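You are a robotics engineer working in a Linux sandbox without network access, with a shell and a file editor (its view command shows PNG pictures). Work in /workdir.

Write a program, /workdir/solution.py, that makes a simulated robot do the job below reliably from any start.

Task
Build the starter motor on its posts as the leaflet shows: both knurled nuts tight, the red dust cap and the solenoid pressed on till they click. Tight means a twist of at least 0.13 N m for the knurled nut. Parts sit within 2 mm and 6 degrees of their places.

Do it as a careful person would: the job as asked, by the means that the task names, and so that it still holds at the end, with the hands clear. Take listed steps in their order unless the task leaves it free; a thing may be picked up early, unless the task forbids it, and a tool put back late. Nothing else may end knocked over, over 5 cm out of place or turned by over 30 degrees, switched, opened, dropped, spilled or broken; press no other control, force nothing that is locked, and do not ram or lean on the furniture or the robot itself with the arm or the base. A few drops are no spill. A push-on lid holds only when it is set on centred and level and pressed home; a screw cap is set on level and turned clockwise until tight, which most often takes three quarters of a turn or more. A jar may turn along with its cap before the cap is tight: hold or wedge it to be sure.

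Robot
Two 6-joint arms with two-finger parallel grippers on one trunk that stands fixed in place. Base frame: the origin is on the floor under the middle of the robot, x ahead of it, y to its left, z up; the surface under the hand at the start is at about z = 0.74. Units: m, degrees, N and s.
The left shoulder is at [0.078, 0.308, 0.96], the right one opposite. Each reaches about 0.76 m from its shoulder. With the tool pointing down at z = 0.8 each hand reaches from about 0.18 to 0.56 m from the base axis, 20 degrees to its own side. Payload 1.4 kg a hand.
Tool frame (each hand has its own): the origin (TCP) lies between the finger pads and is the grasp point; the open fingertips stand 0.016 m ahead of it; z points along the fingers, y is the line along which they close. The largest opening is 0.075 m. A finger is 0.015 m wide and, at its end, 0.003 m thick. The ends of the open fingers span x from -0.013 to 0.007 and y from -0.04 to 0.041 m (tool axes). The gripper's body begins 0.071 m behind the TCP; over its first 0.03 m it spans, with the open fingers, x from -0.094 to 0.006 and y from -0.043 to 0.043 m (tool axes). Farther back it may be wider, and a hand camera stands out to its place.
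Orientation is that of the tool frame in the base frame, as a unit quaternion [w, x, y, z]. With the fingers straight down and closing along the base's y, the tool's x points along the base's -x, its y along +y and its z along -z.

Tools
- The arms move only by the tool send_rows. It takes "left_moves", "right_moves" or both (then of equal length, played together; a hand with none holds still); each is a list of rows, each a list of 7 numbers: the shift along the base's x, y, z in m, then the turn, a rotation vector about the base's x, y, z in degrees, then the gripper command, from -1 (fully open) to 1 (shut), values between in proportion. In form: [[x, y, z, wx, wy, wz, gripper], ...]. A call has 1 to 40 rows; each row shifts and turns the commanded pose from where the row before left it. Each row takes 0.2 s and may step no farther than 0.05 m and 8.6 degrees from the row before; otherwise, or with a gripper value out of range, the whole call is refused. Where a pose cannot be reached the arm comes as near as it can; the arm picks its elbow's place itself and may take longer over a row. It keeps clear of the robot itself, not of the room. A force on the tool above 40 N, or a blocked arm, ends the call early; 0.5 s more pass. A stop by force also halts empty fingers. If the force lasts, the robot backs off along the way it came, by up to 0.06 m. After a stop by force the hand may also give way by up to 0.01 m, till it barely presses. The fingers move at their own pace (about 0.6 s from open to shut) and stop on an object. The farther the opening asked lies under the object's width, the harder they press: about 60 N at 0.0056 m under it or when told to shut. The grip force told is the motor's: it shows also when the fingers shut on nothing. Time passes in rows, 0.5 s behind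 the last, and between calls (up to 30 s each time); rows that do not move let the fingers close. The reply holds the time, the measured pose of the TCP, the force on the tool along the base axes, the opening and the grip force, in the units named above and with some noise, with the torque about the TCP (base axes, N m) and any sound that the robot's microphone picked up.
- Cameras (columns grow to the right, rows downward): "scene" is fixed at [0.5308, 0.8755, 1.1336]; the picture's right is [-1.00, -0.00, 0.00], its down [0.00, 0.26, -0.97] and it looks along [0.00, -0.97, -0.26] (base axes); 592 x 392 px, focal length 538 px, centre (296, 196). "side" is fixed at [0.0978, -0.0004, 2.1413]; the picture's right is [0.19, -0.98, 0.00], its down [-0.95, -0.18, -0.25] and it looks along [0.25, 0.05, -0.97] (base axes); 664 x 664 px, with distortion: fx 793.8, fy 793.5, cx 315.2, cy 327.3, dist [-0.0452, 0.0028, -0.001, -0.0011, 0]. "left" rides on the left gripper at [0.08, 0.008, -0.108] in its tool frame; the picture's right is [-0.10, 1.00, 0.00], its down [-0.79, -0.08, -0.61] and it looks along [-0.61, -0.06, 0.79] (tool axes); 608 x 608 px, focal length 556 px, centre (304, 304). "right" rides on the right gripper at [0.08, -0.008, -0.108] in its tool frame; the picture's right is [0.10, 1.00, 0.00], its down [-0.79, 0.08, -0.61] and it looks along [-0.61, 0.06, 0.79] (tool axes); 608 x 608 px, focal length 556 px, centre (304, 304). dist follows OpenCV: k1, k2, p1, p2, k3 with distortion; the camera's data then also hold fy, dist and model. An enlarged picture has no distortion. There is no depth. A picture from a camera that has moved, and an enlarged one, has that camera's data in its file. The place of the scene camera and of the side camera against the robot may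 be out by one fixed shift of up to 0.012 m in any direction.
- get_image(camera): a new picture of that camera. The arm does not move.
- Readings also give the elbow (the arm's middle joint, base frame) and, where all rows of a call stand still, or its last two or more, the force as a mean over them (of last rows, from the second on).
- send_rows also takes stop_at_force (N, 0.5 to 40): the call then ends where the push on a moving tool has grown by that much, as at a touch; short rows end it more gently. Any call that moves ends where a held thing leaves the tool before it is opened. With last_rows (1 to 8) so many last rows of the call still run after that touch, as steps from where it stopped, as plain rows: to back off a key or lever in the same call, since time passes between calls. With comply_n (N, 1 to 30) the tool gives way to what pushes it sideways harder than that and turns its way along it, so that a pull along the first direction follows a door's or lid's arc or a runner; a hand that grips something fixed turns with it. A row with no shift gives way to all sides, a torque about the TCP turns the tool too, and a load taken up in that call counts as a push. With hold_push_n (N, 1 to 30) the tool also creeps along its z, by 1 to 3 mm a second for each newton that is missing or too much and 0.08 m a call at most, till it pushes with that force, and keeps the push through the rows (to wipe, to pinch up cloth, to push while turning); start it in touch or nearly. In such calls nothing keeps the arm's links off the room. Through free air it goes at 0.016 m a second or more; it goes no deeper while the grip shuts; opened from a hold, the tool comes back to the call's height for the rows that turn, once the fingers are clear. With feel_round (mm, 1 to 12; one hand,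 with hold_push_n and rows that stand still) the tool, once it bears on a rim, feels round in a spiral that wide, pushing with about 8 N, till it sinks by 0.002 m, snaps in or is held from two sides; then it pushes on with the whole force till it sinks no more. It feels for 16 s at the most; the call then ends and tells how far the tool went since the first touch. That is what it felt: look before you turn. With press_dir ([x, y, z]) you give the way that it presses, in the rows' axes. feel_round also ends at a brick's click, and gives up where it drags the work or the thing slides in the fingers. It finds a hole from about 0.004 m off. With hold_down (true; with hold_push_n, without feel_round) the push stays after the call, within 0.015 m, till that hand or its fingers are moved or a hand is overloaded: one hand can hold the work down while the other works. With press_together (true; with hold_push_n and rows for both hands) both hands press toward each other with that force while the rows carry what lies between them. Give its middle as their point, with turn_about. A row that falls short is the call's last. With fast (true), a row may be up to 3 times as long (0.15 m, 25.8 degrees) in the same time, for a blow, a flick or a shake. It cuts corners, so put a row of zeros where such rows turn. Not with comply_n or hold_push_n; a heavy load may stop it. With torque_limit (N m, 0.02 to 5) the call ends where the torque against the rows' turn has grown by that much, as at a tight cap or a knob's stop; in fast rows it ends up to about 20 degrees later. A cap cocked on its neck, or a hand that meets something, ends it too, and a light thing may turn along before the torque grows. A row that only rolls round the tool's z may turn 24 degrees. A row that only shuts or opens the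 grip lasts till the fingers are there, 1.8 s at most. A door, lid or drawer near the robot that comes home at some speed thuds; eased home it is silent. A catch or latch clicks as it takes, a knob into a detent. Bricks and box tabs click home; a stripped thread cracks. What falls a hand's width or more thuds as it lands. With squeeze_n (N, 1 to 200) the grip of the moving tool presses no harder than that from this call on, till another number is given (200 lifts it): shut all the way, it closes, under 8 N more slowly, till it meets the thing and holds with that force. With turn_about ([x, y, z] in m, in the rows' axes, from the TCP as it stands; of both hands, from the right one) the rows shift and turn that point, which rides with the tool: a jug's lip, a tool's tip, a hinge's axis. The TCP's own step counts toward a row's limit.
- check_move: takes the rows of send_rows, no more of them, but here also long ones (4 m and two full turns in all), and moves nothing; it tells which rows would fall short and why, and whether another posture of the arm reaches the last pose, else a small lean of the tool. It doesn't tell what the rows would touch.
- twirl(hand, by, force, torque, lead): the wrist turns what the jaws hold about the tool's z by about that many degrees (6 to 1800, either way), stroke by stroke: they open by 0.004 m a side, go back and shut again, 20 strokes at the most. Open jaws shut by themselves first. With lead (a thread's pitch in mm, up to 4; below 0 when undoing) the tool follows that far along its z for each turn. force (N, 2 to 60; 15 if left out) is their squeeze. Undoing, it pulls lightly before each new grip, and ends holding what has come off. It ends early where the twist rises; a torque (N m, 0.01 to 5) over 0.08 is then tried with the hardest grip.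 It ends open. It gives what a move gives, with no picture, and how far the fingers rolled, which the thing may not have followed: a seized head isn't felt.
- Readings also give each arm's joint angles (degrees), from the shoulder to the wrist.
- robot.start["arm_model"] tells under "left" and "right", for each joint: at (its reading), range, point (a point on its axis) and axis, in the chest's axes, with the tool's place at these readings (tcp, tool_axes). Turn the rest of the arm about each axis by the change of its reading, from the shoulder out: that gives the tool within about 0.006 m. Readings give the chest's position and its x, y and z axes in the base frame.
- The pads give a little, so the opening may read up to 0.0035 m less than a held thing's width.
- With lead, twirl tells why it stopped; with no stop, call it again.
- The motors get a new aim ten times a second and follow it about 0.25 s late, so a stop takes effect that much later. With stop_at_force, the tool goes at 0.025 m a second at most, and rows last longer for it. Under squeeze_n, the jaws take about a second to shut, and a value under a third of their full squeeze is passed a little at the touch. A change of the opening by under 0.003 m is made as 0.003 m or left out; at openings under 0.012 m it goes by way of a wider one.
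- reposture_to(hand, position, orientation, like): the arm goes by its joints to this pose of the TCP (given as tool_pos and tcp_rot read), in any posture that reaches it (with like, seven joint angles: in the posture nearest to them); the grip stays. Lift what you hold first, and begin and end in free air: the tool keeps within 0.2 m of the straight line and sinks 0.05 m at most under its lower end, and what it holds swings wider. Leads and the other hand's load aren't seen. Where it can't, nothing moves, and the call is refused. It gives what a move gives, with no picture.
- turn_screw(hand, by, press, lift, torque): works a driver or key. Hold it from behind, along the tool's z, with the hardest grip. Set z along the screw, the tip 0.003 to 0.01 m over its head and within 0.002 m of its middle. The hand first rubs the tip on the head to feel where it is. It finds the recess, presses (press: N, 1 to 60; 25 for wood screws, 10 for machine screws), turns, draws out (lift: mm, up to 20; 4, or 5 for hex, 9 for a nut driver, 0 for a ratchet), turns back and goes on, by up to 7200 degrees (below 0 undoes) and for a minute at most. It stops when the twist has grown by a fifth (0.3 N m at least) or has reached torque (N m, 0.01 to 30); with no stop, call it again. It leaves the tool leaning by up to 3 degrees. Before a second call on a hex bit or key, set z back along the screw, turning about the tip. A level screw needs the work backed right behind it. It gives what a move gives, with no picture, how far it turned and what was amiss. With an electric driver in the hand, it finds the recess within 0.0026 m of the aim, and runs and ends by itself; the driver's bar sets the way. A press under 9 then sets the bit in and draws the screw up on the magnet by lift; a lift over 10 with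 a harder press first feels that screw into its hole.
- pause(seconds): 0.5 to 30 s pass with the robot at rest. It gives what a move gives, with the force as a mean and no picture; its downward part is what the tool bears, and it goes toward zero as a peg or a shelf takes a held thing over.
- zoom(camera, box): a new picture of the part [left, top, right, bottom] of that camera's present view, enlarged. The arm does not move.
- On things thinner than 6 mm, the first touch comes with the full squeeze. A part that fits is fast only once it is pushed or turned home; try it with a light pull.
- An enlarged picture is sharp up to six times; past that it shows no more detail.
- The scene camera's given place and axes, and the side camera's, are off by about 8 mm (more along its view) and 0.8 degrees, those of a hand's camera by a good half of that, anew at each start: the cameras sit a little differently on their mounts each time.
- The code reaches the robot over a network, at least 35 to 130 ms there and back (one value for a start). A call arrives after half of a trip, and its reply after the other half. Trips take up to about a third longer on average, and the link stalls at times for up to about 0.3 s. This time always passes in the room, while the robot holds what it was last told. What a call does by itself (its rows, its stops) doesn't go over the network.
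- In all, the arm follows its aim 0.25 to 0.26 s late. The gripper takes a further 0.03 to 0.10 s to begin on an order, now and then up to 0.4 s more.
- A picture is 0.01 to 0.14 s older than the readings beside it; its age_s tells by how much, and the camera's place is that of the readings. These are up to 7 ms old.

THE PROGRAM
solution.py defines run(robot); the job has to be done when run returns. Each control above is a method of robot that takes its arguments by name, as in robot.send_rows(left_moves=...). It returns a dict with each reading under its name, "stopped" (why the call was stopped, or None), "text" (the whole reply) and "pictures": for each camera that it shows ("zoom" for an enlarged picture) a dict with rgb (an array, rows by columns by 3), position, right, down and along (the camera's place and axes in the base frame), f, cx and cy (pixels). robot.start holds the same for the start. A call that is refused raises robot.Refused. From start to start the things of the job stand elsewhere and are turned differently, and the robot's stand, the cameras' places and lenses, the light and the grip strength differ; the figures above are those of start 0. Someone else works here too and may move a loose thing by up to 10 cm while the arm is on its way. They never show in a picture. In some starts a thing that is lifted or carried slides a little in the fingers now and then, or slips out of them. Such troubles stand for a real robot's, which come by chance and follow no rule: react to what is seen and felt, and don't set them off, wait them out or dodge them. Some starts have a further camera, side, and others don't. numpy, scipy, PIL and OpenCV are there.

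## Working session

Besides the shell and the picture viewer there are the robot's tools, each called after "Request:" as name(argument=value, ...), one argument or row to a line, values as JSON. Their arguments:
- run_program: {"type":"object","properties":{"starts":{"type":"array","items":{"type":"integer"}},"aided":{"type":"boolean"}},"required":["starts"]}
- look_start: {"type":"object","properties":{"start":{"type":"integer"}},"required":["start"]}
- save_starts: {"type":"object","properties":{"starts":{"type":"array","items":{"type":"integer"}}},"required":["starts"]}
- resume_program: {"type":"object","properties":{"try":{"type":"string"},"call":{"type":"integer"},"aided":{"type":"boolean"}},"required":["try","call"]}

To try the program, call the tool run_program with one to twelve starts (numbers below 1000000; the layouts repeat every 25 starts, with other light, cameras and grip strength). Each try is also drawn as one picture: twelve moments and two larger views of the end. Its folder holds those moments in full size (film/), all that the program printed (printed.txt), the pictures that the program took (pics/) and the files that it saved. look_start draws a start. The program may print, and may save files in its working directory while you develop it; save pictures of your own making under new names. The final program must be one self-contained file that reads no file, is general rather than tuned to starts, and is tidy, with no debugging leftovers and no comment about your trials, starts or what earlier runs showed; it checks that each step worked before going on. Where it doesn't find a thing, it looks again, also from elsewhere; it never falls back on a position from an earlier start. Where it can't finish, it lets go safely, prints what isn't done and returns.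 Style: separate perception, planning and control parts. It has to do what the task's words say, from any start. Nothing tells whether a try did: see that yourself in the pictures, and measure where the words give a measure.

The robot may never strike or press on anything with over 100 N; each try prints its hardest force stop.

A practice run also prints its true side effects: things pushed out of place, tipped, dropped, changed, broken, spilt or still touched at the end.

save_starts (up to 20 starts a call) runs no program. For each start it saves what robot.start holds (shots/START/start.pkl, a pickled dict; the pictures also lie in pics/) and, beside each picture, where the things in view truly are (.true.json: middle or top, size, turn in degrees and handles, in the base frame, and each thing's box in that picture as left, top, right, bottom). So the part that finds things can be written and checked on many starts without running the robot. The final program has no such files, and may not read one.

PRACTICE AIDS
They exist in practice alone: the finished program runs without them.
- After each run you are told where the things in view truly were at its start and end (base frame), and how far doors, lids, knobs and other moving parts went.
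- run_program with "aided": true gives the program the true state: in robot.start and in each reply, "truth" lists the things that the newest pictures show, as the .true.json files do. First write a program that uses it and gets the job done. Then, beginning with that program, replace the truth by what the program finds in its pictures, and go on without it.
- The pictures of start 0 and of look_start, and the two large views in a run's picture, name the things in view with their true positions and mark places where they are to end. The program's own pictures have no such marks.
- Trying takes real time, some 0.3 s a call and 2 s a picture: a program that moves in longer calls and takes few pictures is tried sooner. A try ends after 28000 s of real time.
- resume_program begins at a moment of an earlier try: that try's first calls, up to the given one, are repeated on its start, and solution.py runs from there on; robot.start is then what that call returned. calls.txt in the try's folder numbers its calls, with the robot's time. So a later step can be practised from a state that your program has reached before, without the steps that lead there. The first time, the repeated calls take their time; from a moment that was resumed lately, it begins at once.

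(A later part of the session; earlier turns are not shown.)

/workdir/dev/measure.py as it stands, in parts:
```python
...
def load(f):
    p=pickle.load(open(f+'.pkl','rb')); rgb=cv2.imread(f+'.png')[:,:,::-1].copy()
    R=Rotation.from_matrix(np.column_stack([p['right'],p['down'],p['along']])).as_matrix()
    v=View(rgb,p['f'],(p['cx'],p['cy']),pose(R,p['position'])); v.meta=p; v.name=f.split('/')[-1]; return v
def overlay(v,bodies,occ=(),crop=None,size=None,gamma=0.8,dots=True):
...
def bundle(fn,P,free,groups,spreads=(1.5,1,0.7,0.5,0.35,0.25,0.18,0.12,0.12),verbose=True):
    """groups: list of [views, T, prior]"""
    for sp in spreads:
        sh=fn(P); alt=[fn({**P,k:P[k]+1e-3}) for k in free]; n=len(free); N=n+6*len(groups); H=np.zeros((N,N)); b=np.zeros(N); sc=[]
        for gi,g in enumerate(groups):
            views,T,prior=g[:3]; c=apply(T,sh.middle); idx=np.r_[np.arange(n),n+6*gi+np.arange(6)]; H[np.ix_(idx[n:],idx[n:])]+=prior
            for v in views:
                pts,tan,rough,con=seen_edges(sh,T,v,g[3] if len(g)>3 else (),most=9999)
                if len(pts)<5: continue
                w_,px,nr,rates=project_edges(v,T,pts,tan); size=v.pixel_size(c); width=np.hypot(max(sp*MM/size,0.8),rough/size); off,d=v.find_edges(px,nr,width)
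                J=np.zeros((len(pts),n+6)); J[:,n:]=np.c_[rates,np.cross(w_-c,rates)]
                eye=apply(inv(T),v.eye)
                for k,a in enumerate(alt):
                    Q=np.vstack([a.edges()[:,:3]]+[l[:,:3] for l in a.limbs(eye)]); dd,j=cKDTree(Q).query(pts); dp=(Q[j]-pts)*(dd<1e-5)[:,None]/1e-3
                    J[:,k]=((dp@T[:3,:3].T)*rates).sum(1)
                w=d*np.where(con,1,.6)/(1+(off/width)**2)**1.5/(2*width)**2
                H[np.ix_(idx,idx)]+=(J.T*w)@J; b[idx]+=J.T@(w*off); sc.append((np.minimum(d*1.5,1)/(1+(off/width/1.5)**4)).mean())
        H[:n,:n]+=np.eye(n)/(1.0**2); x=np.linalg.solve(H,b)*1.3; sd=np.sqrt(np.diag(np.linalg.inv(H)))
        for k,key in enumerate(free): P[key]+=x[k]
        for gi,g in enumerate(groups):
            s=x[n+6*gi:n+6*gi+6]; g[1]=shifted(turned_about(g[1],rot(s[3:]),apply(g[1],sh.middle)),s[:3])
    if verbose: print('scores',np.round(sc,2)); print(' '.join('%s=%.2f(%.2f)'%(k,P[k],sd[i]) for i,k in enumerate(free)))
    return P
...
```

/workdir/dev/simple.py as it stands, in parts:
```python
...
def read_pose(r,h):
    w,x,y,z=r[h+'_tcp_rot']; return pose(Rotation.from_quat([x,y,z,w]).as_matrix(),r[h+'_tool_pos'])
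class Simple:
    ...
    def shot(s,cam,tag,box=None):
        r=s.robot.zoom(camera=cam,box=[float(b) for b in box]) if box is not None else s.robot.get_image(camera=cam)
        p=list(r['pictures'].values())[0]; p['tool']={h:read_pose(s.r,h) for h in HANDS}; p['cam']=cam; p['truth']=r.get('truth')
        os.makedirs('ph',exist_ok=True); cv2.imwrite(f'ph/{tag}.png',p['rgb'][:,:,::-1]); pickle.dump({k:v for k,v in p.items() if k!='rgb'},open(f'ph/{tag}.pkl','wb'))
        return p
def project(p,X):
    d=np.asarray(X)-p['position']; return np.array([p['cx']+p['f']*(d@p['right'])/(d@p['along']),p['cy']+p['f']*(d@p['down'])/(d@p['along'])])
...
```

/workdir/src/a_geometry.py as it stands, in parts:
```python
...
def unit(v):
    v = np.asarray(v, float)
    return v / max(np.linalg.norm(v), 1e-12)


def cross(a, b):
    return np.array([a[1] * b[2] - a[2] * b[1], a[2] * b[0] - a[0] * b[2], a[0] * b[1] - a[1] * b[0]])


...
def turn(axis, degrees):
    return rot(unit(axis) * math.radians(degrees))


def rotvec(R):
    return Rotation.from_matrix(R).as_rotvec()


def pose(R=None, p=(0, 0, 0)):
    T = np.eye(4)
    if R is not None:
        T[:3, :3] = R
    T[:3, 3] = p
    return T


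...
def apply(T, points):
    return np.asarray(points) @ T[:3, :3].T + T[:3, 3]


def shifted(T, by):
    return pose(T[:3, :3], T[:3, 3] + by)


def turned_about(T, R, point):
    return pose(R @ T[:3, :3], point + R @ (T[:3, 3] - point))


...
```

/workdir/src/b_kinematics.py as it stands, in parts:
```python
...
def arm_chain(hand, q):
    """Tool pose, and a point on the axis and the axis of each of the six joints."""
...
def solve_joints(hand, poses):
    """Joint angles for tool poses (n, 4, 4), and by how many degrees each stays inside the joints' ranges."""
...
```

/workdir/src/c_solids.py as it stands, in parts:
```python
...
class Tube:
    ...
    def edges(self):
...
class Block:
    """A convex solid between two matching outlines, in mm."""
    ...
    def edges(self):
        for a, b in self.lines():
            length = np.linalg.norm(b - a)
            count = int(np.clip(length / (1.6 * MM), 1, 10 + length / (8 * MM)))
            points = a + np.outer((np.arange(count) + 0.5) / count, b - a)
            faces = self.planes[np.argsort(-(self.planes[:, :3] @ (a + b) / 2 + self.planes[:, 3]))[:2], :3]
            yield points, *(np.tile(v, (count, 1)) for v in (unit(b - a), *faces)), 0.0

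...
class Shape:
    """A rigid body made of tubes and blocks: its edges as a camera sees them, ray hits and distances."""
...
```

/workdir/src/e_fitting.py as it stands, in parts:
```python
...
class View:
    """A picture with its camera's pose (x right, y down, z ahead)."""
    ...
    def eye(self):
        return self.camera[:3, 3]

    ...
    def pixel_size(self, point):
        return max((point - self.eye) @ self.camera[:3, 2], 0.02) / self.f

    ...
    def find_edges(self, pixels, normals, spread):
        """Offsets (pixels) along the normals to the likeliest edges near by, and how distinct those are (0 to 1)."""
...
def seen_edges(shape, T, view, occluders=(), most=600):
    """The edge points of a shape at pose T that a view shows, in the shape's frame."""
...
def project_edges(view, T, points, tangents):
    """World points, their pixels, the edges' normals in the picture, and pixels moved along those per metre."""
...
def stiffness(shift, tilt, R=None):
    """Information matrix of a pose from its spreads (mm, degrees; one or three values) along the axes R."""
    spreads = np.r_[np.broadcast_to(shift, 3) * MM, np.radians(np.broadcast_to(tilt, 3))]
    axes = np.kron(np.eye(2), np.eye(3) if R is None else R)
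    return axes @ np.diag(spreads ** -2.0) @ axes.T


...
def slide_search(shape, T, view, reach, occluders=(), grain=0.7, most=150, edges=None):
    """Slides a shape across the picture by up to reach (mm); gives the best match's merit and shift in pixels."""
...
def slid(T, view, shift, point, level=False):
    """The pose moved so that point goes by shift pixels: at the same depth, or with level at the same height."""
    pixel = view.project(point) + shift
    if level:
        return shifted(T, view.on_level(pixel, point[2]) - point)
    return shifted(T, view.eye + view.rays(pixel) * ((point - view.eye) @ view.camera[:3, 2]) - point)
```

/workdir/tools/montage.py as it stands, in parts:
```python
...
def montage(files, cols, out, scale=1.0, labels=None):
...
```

View /workdir/scratch/m2.png

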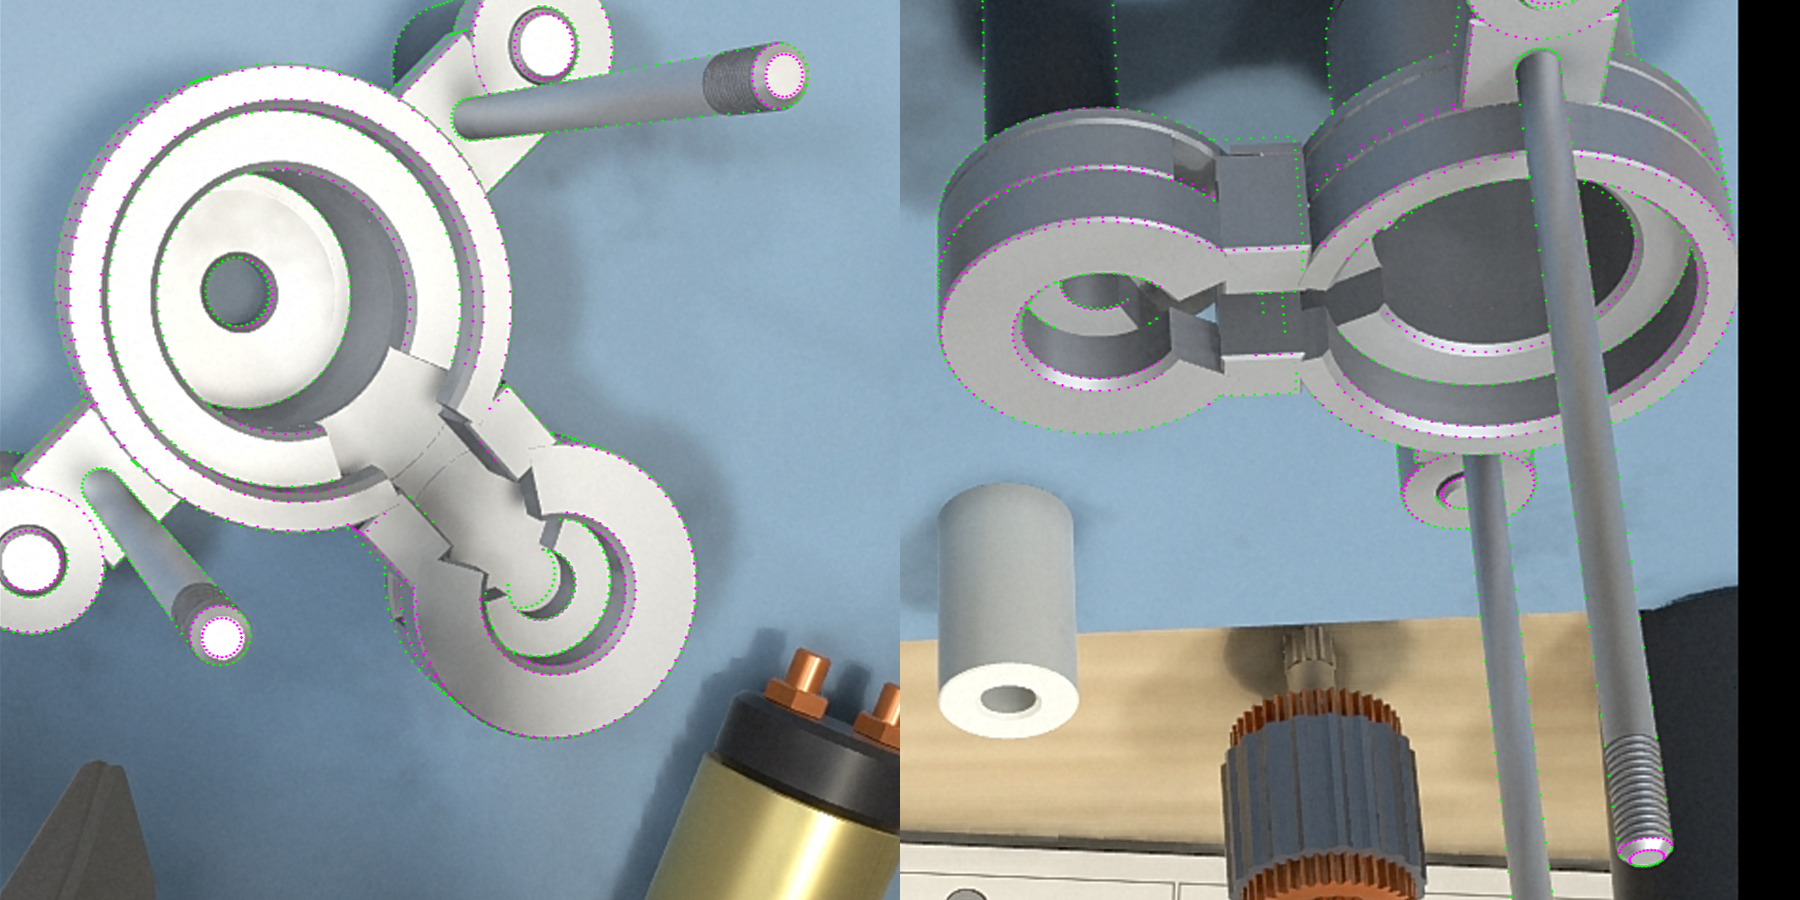

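```bash
cd /workdir
cat > scratch/cal0.py <<'EOF'
import sys; sys.path.insert(0,'/workdir/dev')
from measure import *
from scipy.optimize import least_squares
P,HP=pickle.load(open('scratch/hposes2.pkl','rb'))
D=[]
for n,T in HP:
    v=load('runs/009_start1/ph/'+n); h=v.meta['cam']; tool=v.meta['tool'][h]; q=solve_joints(h,tool)[0][0]
    D.append((h,q,inv(tool)@v.camera,inv(T)@v.camera,n))
def res(x,show=False):
    H=pose(turn(EZ,x[2]),[x[0],x[1],0.7517]); out=[]
    for h,q,X,Ch,n in D:
        p=x[3:15] if h=='left' else x[15:27]
        C=arm_chain(h,q+p[:6])[0]@X@pose(rot(np.radians(p[9:12])),p[6:9]*MM); M=H@Ch
        E=C@inv(M); c=apply(H,[0,0,.06]); e=np.r_[(apply(E,c)-c)/MM,np.degrees(rotvec(E[:3,:3]))]
        if show: print(n.ljust(18),np.round(q),np.round(e,2))
        out.append(e/[1,1,1,.3,.3,.3])
    for p in (x[3:15],x[15:27]): out.append(p/np.r_[[3]*6,[4]*3,[.6]*3])
    return np.concatenate(out)
x=np.zeros(27); x[:2]=.45,-.025
r=least_squares(res,x,x_scale=np.r_[.001,.001,np.ones(25)]); res(r.x,True); print(r.x[:3]); print(r.x[3:15]); print(r.x[15:])
print(np.sqrt(np.diag(np.linalg.inv(r.jac.T@r.jac))))
EOF
python3 scratch/cal0.py
```

```text
housing_left0      [ 61.  35.  58.  79. 121. -60.] [ 0.72  0.93 -0.03 -0.47  0.13 -0.2 ]
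housing_left1      [ 22.  29.  66.  72.  66. -64.] [-0.63  0.09 -0.88 -0.15 -0.03  0.  ]
housing_left2      [ 58.  30.  64.  75. 116.  49.] [-0.24  0.84  0.94 -0.3   0.37 -0.18]
housing_left3      [23.  9. 98. 48. 68. 19.] [ 0.86 -0.12 -0.16 -0.03  0.21 -0.1 ]
housing_right0     [ 64.  34.  66.  79. 129. -64.] [-1.09  0.88  0.09  0.3   0.04  0.52]
housing_right1     [ 35.  -9. 119.  35.  91. -55.] [ 0.81 -0.78  0.08  0.27  0.17 -0.24]
housing_right2     [ 70.   6.  95.  69. 127.  63.] [0.31 0.17 1.01 0.14 0.5  0.09]
housing_right3     [ 66.   5. 114.  39. 132. -55.] [-0.04 -0.66  0.65  0.43  0.01  0.02]
housingb_left0     [ 55.  31.  67.  67. 110. -69.] [-0.61 -0.94  0.03 -0.49  0.07 -0.32]
housingb_left1     [ 64.  21.  75.  71. 114.  67.] [-0.53 -0.53  1.59 -0.5   0.5  -0.16]
housingb_left2     [ 19.  25.  68.  75.  65. -67.] [-0.42  0.77 -1.71 -0.03  0.02 -0.01]
housingb_left3     [ 13.  -1. 116.  41.  52.  38.] [ 0.88  0.78 -0.42  0.12  0.34 -0.06]
housingb_right0    [ 54.  34.  65.  79. 119. -69.] [-0.23 -0.87 -1.04  0.26  0.    0.33]
housingb_right1    [ 59.   9.  90.  71. 117.  51.] [ 0.14 -0.02  1.02  0.05  0.54  0.12]
housingb_right2    [ 24. -24. 126.  43.  84. -63.] [ 0.84 -1.19 -0.59  0.11  0.25 -0.14]
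housingb_right3    [ 29.  29.  64.  77.  85. -69.] [-0.75  0.65 -1.21  0.05  0.15  0.32]
[ 0.419 -0.001 -1.007]
[ 1.291  0.404 -0.576  1.625  1.433 -1.474 -4.631 -3.793 -2.092 -0.18  -0.085  0.278]
[-0.423  0.522  0.574  2.259  1.425 -2.298  0.452 -0.141 -1.903 -0.113 -0.211 -0.323]
[0.001 0.001 0.242 0.177 0.31  0.602 0.354 0.094 0.591 1.465 1.041 1.049 0.117 0.351 0.451 0.215 0.238 0.366 0.275 0.096 0.608 1.475 1.073 0.935 0.123 0.353 0.454]
```

```bash
cd /workdir; ls runs/008_start1/ph | grep -E "own|tip|all" | grep png | tr '\n' ' '; P=runs/008_start1/ph; python3 - <<'EOF'
import sys,glob; sys.path.insert(0,'/workdir/dev')
from measure import *
F=sorted(glob.glob('runs/008_start1/ph/own*.png'))
ims=[(255*(cv2.imread(f)/255.)**0.55).astype(np.uint8) for f in F]
montage([cv2.resize(i,(500,500)) for i in ims],4,'scratch/m1.png',labels=[f.split('/')[-1] for f in F])
EOF
```

```text
all_x_-1.png all_x_1.png all_y2_-1.png all_y2_1.png all_y_-1.png all_y_1.png own_-0.5.png own_-1.png own_0.5.png own_0.png owntip_-0.5_-1.png owntip_-0.5_1.png owntip_-1_-1.png owntip_-1_1.png owntip_0.5_-1.png owntip_0.5_1.png owntip_0_-1.png owntip_0_1.png tip_x_-1.png tip_x_1.png tip_y2_-1.png tip_y2_1.png tip_y_-1.png tip_y_1.png 
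```

View /workdir/scratch/m1.png

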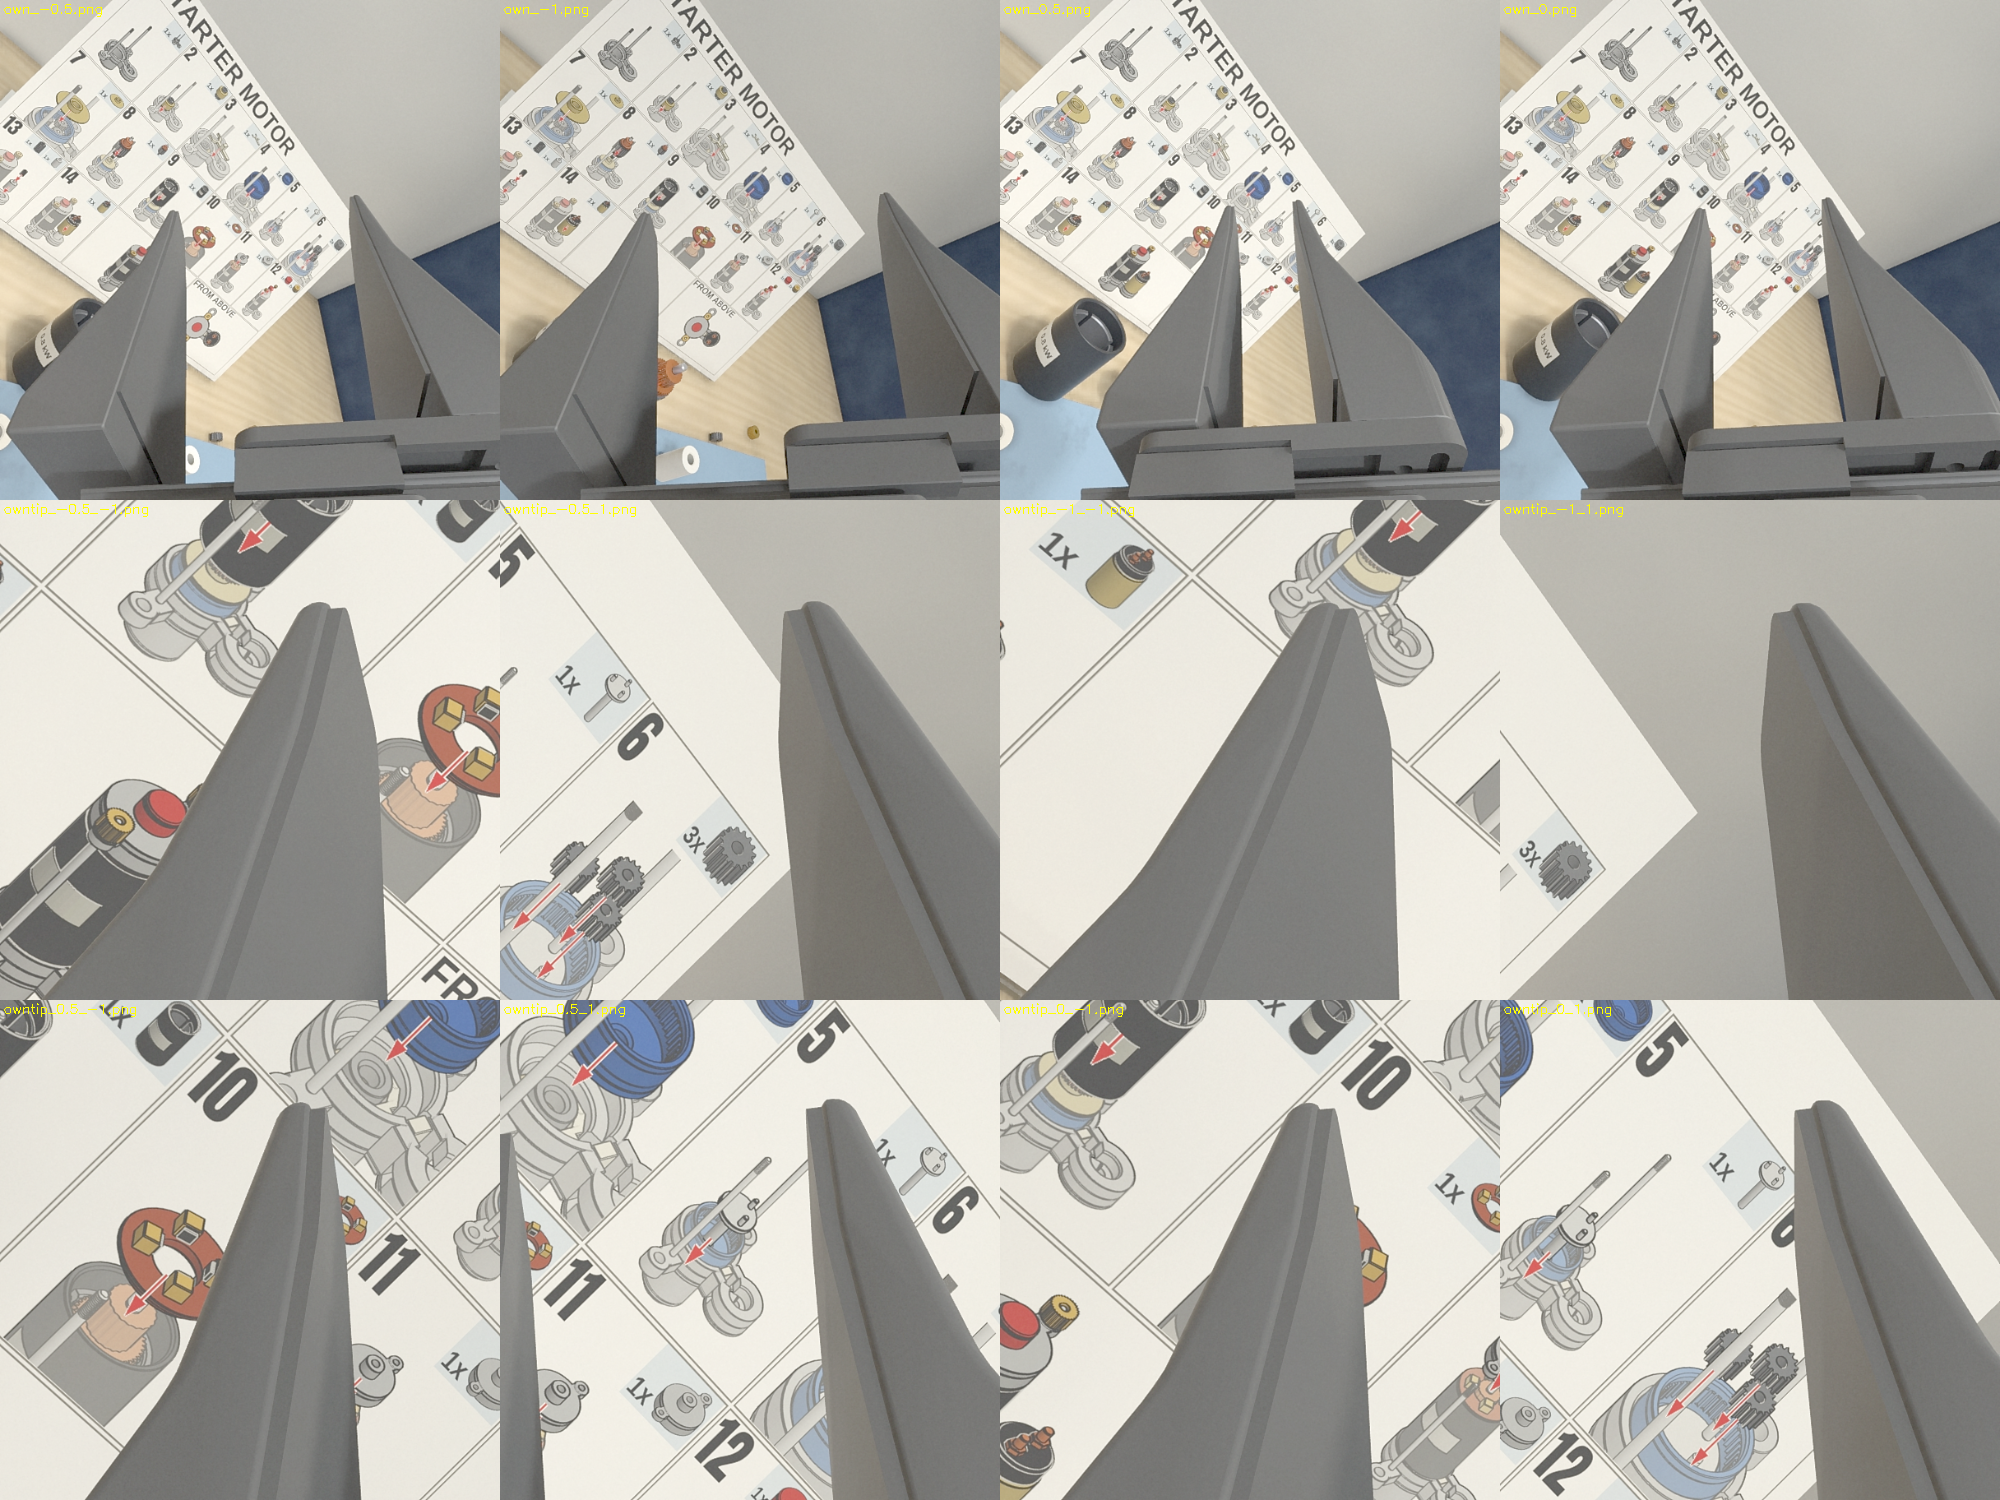

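```bash
cd /workdir; cat > scratch/mf.py <<'EOF'
import sys; sys.path.insert(0,'/workdir/dev')
from measure import *; from simple import read_pose
P=dict(f0=5,f1=6.5,f2=6.5,f3=6.5,b0=-6.5,b1=-12.5,b2=-26.5,b3=-49,b4=-75,t0=3,t1=4.7,t2=7.5,t3=16,t4=22,z1=5.5,z2=-12,g=0.0)
def fn(p,w):
    S=[]; sec=[(16,p['f0'],p['b0'],p['t0']),(p['z1'],p['f1'],p['b1'],p['t1']),(p['z2'],p['f2'],p['b2'],p['t2']),(-36,p['f3'],p['b3'],p['t3']),(-51.5,p['f3'],p['b4'],p['t4'])]
    for k in (-1,1):
        h=w/2+p['g']
        O=[[(f,k*h,z),(f,k*(h+t),z),(b,k*(h+t),z),(b,k*h,z)] for z,f,b,t in sec]
        S+=[Block(a,b,'k') for a,b in zip(O,O[1:])]
    return Shape(S)
body=Shape([box(-96,8,-60,60,-89,-62,'k')])
G=[]; V=[]
for g,w in ((-1,74.8),(-0.5,55.9),(0,37.8),(0.5,18.9)):
    for n in (f'own_{g}',f'owntip_{g}_-1',f'owntip_{g}_1'):
        v=load('runs/008_start1/ph/'+n); v.camera=inv(v.meta['tool']['left'])@v.camera; v.w=w; V.append(v)
G.append([V,np.eye(4)])
for s in range(25):
    st=pickle.load(open(f'shots/{s}/start.pkl','rb'))
    for h in HANDS:
        p=st['pictures'][h]; R=Rotation.from_matrix(np.column_stack([p['right'],p['down'],p['along']])).as_matrix()
        v=View(p['rgb'],p['f'],(p['cx'],p['cy']),inv(read_pose(st,h))@pose(R,p['position'])); v.w=st[h+'_width']/MM; v.name=f'{s}{h}'; G.append([[v],np.eye(4)])
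def rel(sh,T,v):
    pts,tan,rough,con=seen_edges(sh,T,v,[(body,T)],most=9999); k=con&(pts[:,2]>-0.045); return pts[k],tan[k]
for g in G:
    v=g[0][0]; sh=fn(P,v.w); pts,tan=rel(sh,g[1],v); best=[]
    for sc in (-4,-2,0,2,4):
        T=pose(p=unit(-v.eye)*sc*MM); m,s=slide_search(sh,T,v,9,edges=(pts,tan,None,np.ones(len(pts),bool)),grain=.4); best.append((m,slid(T,v,s,np.zeros(3))))
    g[1]=max(best,key=lambda b:b[0])[1]
free=[k for k in P if k not in ('g',)]; n=len(free)
for sp in (1.5,1,1,.7,.7,.5,.5,.35,.3,.3,.25,.25):
    N=n+6*len(G); H=np.zeros((N,N)); b=np.zeros(N); cache={}; sc=[]
    for gi,(views,T) in enumerate(G):
        c=apply(T,views[0].eye); idx=np.r_[np.arange(n),n+6*gi+np.arange(6)]; pr=stiffness(2.7,0.28); H[np.ix_(idx[n:],idx[n:])]+=pr; b[idx[n:]]-=pr@np.r_[c-views[0].eye,rotvec(T[:3,:3])]
        for v in views:
            key=round(v.w,1)
            if key not in cache: cache[key]=(fn(P,key),[cKDTree(fn({**P,k:P[k]+1e-3},key).edges()[:,:3]) for k in free])
            sh,alt=cache[key]; pts,tan=rel(sh,T,v)
            w_,px,nr,rates=project_edges(v,T,pts,tan); size=v.pixel_size(np.zeros(3)); width=np.full(len(pts),max(sp*MM/size,0.8)); off,d=v.find_edges(px,nr,width)
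            J=np.zeros((len(pts),n+6)); J[:,n:]=np.c_[rates,np.cross(w_-c,rates)]
            for k,a in enumerate(alt):
                dd,j=a.query(pts); J[:,k]=((((a.data[j]-pts)*(dd<1e-5)[:,None]/1e-3)@T[:3,:3].T)*rates).sum(1)
            w=d/(1+(off/width)**2)**1.5/(2*width)**2; H[np.ix_(idx,idx)]+=(J.T*w)@J; b[idx]+=J.T@(w*off); sc.append((np.minimum(d*1.5,1)/(1+(off/width/1.5)**4)).mean())
    H[:n,:n]+=np.eye(n)/1.0; x=np.linalg.solve(H,b)*1.2; sd=np.sqrt(np.diag(np.linalg.inv(H)))
    for k,key in enumerate(free): P[key]+=x[k]
    for gi,g in enumerate(G):
        s=x[n+6*gi:n+6*gi+6]; g[1]=shifted(turned_about(g[1],rot(s[3:]),apply(g[1],g[0][0].eye)),s[:3])
print(np.round(sc,2)); print(' '.join('%s=%.2f(%.2f)'%(k,P[k],sd[i]) for i,k in enumerate(free)))
E=np.array([np.r_[(apply(inv(T),v[0].eye)-v[0].eye)/MM,np.degrees(rotvec(T[:3,:3].T))] for v,T in G]); print(E[0],E[3],E[4]); print(E[1:].mean(0),E[1:].std(0),np.linalg.norm(E[:,:3],axis=1).round(1))
ims=[]
for v,T in [(G[0][0][k],G[0][1]) for k in (0,1,2,9,10,11)]+[(G[k][0][0],G[k][1]) for k in (1,2)]:
    im=(255*(v.rgb[:,:,::-1]/255.)**.6).astype(np.uint8).copy()
    for u in v.project(apply(T,rel(fn(P,v.w),T,v)[0])): cv2.circle(im,(int((u[0]-.5)*16),int((u[1]-.5)*16)),14,(0,255,0),-1,cv2.LINE_AA,4)
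    ims.append(cv2.resize(im,(480,480),interpolation=cv2.INTER_AREA))
montage(ims,4,'scratch/m1.png')
EOF
time python3 scratch/mf.py
```

```text
[0.9  0.97 0.97 0.92 0.96 0.98 0.78 0.93 0.9  0.73 0.95 0.85 0.96 0.97 1.   0.97 0.97 0.97 0.95 0.51 0.9  0.97 0.97 0.98 0.98 0.86 0.97 0.97 0.98 0.99 0.99 0.99 0.98
 0.92 0.36 0.97 0.96 0.99 0.97 0.98 0.96 0.66 0.95 0.93 0.97 1.   0.96 0.96 0.97 0.57 0.98 0.94 0.99 0.97 0.98 0.98 0.99 0.98 0.97 0.99 0.96 0.95]
f0=5.26(0.29) f1=5.85(0.34) f2=6.50(0.34) f3=7.48(0.36) b0=-5.71(0.32) b1=-17.79(0.50) b2=-27.70(0.36) b3=-42.63(0.33) b4=-75.00(1.00) t0=2.67(0.09) t1=4.53(0.20) t2=6.75(0.15) t3=15.38(0.30) t4=22.06(0.34) z1=2.75(0.60) z2=-12.69(0.35)
[ 3.63  -4.205 -3.216  0.059  0.132 -0.029] [ 4.395 -4.421 -2.78   0.137  0.02   0.075] [ 1.351 -1.649  0.538  0.071 -0.03  -0.024]
[-0.052 -0.086  0.152  0.061 -0.001 -0.03 ] [3.154 2.801 3.884 0.19  0.139 0.117] [ 6.4  4.7  6.3  6.8  2.2  8.2 10.   4.6  3.6  5.   4.6  4.5  6.4  2.1  2.3  4.6  5.5  6.4  3.9  4.2  5.1  9.6  4.9  4.3  3.3  2.8  6.1  8.1  9.9  6.   2.9  6.5  2.3
  5.4  6.   5.5  5.4  4.8  4.6  6.1  7.5  7.9  8.2  4.9  5.   1.3  2.7  6.2  7.   7.3  5.3]
real	0m21.429s
user	0m21.565s
sys	0m1.272s
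```

View /workdir/scratch/m1.png

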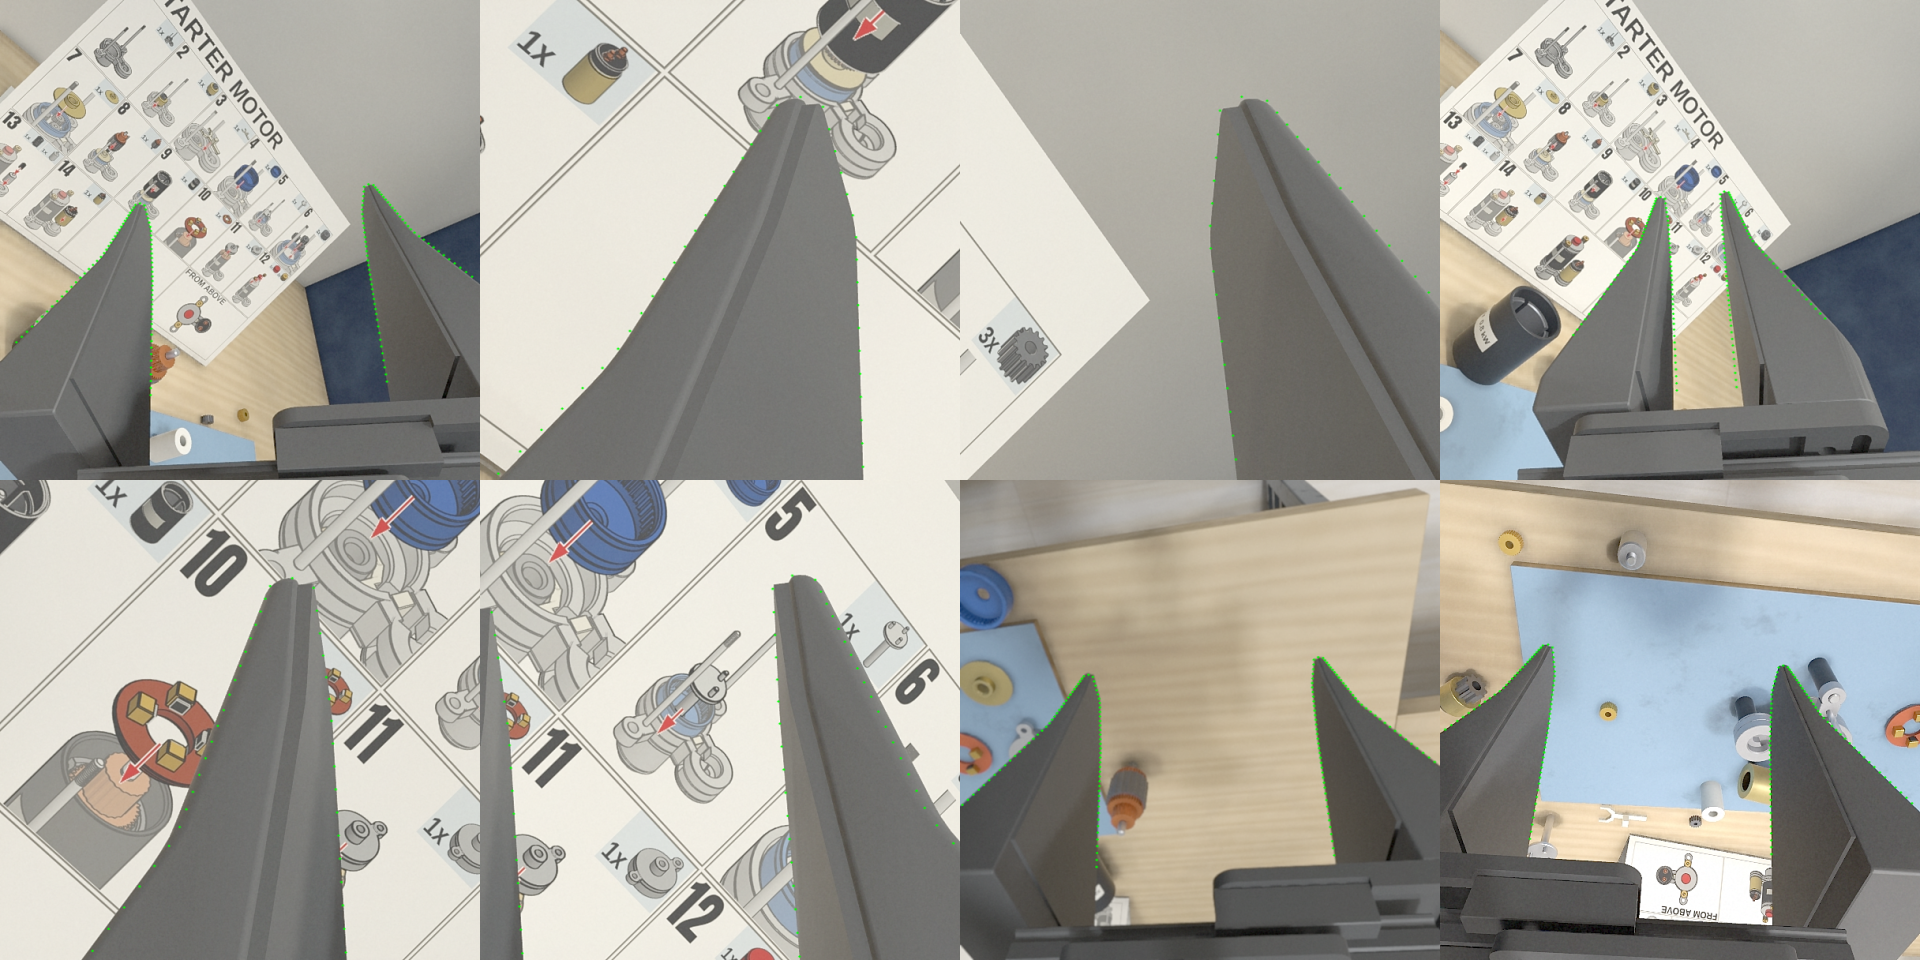

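```bash
cd /workdir; sed -i "s/free=\[k for k in P if k not in ('g',)\]/free=[k for k in P if k not in ('g','b1','b2','b3','b4','z1','t4')]/" scratch/mf.py; python3 scratch/mf.py | tail -n +3; python3 - <<'EOF'
import pickle
st=pickle.load(open('/workdir/shots/1/start.pkl','rb'))
for k,v in st.items():
    if k not in('pictures','arm_model','text'): print(k,repr(v)[:150])
print({k:(v if k!='rgb' else 0) for k,v in st['pictures']['left'].items()})
import numpy as np
for s in range(0,25,3):
    st=pickle.load(open(f'/workdir/shots/{s}/start.pkl','rb')); print(st['left_tool_pos'],st['right_tool_pos'])
EOF
ls -la --time-style=full-iso runs/006_start*/printed.txt runs/006_start*/solution.py; head -c 1500 runs/009_start1/calls.txt
```

```text
f0=7.80(0.16) f1=8.01(0.23) f2=9.80(0.23) f3=9.82(0.20) b0=-3.05(0.23) t0=2.72(0.10) t1=4.34(0.17) t2=6.56(0.13) t3=15.61(0.20) z2=-14.54(0.20)
[ 6.028 -4.056 -3.44   0.085  0.226  0.029] [ 6.851 -4.456 -3.011  0.132  0.089  0.06 ] [ 3.841 -1.566  0.315  0.081  0.031  0.017]
[ 2.409 -0.093 -0.002  0.057  0.062 -0.029] [3.145 2.775 3.877 0.183 0.133 0.102] [ 8.   6.   6.6  8.7  4.2 10.2  8.3  6.3  4.1  6.6  6.   5.1  7.1  2.3  4.   2.4  7.6  8.4  3.5  4.5  3.6  7.9  6.   3.5  4.2  2.7  6.7  8.6 11.2  7.3  3.7  5.9  4.6
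  3.6  6.8  3.6  5.7  2.5  3.5  8.2  8.5  7.   9.7  3.7  3.1  3.5  3.9  4.9  8.1  9.5  4.3]
stopped None
t 0.0
left_tool_pos [0.3057, 0.3005, 1.0128]
left_tcp_rot [0.001, 0.004, 1.0, 0.003]
left_wrist_force [0.2, -0.2, -1.0]
left_torque [0.01, 0.0, -0.03]
left_width 0.075
left_grasp_force 0.1
left_joint angles [0.2, 4.1, 0.0, 92.9, 82.9, 90.4, -0.3]
left_elbow [0.0989, 0.2999, 1.2231]
right_tool_pos [0.2767, -0.281, 1.012]
right_tcp_rot [0.002, 0.001, 1.0, 0.004]
right_wrist_force [-0.7, -0.3, -0.7]
right_torque [-0.01, -0.01, -0.01]
right_width 0.075
right_grasp_force 0.1
right_joint angles [3.9, -2.2, 0.0, 99.4, 82.6, 89.6, 4.0]
right_elbow [0.07, -0.2991, 1.224]
chest position [-0.0, -0.0, 0.9599]
chest axes [[1.0, 0.0, 0.0], [0.0, 1.0, 0.0], [0.0, 0.0, 1.0]]
{'position': array([0.2258, 0.3086, 1.1204]), 'right': array([0.1056, 0.9944, 0.008 ]), 'down': array([ 0.7842, -0.0881,  0.6141]), 'along': array([ 0.6113, -0.0586, -0.7891]), 'f': 556.3, 'cx': 304.0, 'cy': 304.0, 'age_s': 0.041, 'rgb': 0}
[0.2866, 0.428, 1.0093] [0.2892, -0.1637, 1.0122]
[0.2916, 0.1595, 1.0123] [0.2595, -0.0869, 1.0127]
[0.3053, 0.1352, 1.0129] [0.268, -0.4541, 1.0104]
[0.2699, 0.0469, 1.0133] [0.3093, -0.2438, 1.0125]
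[0.3051, 0.1324, 1.0131] [0.2969, -0.1509, 1.0124]
[0.2945, 0.16, 1.0124] [0.2764, -0.4436, 1.0104]
[0.3035, 0.3968, 1.0094] [0.3135, -0.239, 1.0125]
[0.2691, 0.0501, 1.013] [0.302, -0.2539, 1.0337]
[0.2852, 0.429, 1.0099] [0.2818, -0.1789, 1.0124]
-rw-r--r-- 1 agent agent    0 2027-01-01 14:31:52.635041134 +0000 runs/006_start0/printed.txt
-rw-r--r-- 1 agent agent 1078 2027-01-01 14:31:52.348646649 +0000 runs/006_start0/solution.py
-rw-r--r-- 1 agent agent    0 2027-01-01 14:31:52.931108105 +0000 runs/006_start1/printed.txt
-rw-r--r-- 1 agent agent 1078 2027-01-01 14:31:52.659342201 +0000 runs/006_start1/solution.py
-rw-r--r-- 1 agent agent    0 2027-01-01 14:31:53.775563039 +0000 runs/006_start9/printed.txt
-rw-r--r-- 1 agent agent 1078 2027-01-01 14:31:53.504628526 +0000 runs/006_start9/solution.py
1 1.8 s send_rows
2 4.7 s send_rows
3 5.5 s send_rows
4 5.5 s get_image
5 5.7 s zoom
6 9.5 s send_rows
7 10.3 s send_rows
8 10.3 s get_image
9 10.5 s zoom
10 12.3 s send_rows
11 13.1 s send_rows
12 13.2 s get_image
13 13.2 s zoom
14 16.8 s send_rows
15 17.5 s send_rows
16 17.6 s get_image
17 17.7 s zoom
18 21.7 s send_rows
19 22.5 s send_rows
20 22.6 s get_image
21 22.7 s zoom
22 24.1 s send_rows
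23 24.9 s send_rows
24 24.9 s get_image
25 25.1 s zoom
26 28.2 s send_rows
27 28.9 s send_rows
28 29.0 s get_image
29 29.1 s zoom
30 33.1 s send_rows
31 33.9 s send_rows
32 34.0 s get_image
33 34.1 s zoom
34 37.1 s send_rows
35 37.9 s send_rows
36 38.0 s get_image
37 38.1 s zoom
38 40.5 s send_rows
39 41.2 s send_rows
40 41.3 s get_image
41 41.4 s zoom
42 45.5 s send_rows
43 46.2 s send_rows
44 46.3 s get_image
45 46.4 s zoom
46 50.0 s send_rows
47 50.8 s send_rows
48 50.9 s get_image
49 51.0 s zoom
50 53.2 s send_rows
51 54.0 s send_rows
52 54.0 s get_image
53 54.1 s zoom
54 58.0 s send_rows
55 58.8 s send_rows
56 58.8 s get_image
57 58.9 s zoom
58 61.5 s send_rows
59 62.4 s send_rows
60 62.4 s get_image
61 62.5 s zoom
62 64.6 s send_rows
63 65.4 s send_rows
64 65.5 s get_image
65 65.6 s zoom
66 69.2 s send_rows
67 70.0 s send_rows
68 70.1 s get_image
69 70.3 s zoom
70 73.1 s send_rows
71 73.9 s send_rows
72 74.0 s get_image
73 74.1 s zoom
74 77.2 s send_rows
75 78.0 s send_rows
76 78.0 s get_image
77 78.1 s zoom
78 80.3 s send_rows
79 81.1 s send_rows
80 81.4 s get_image
81 81.5 s 
```

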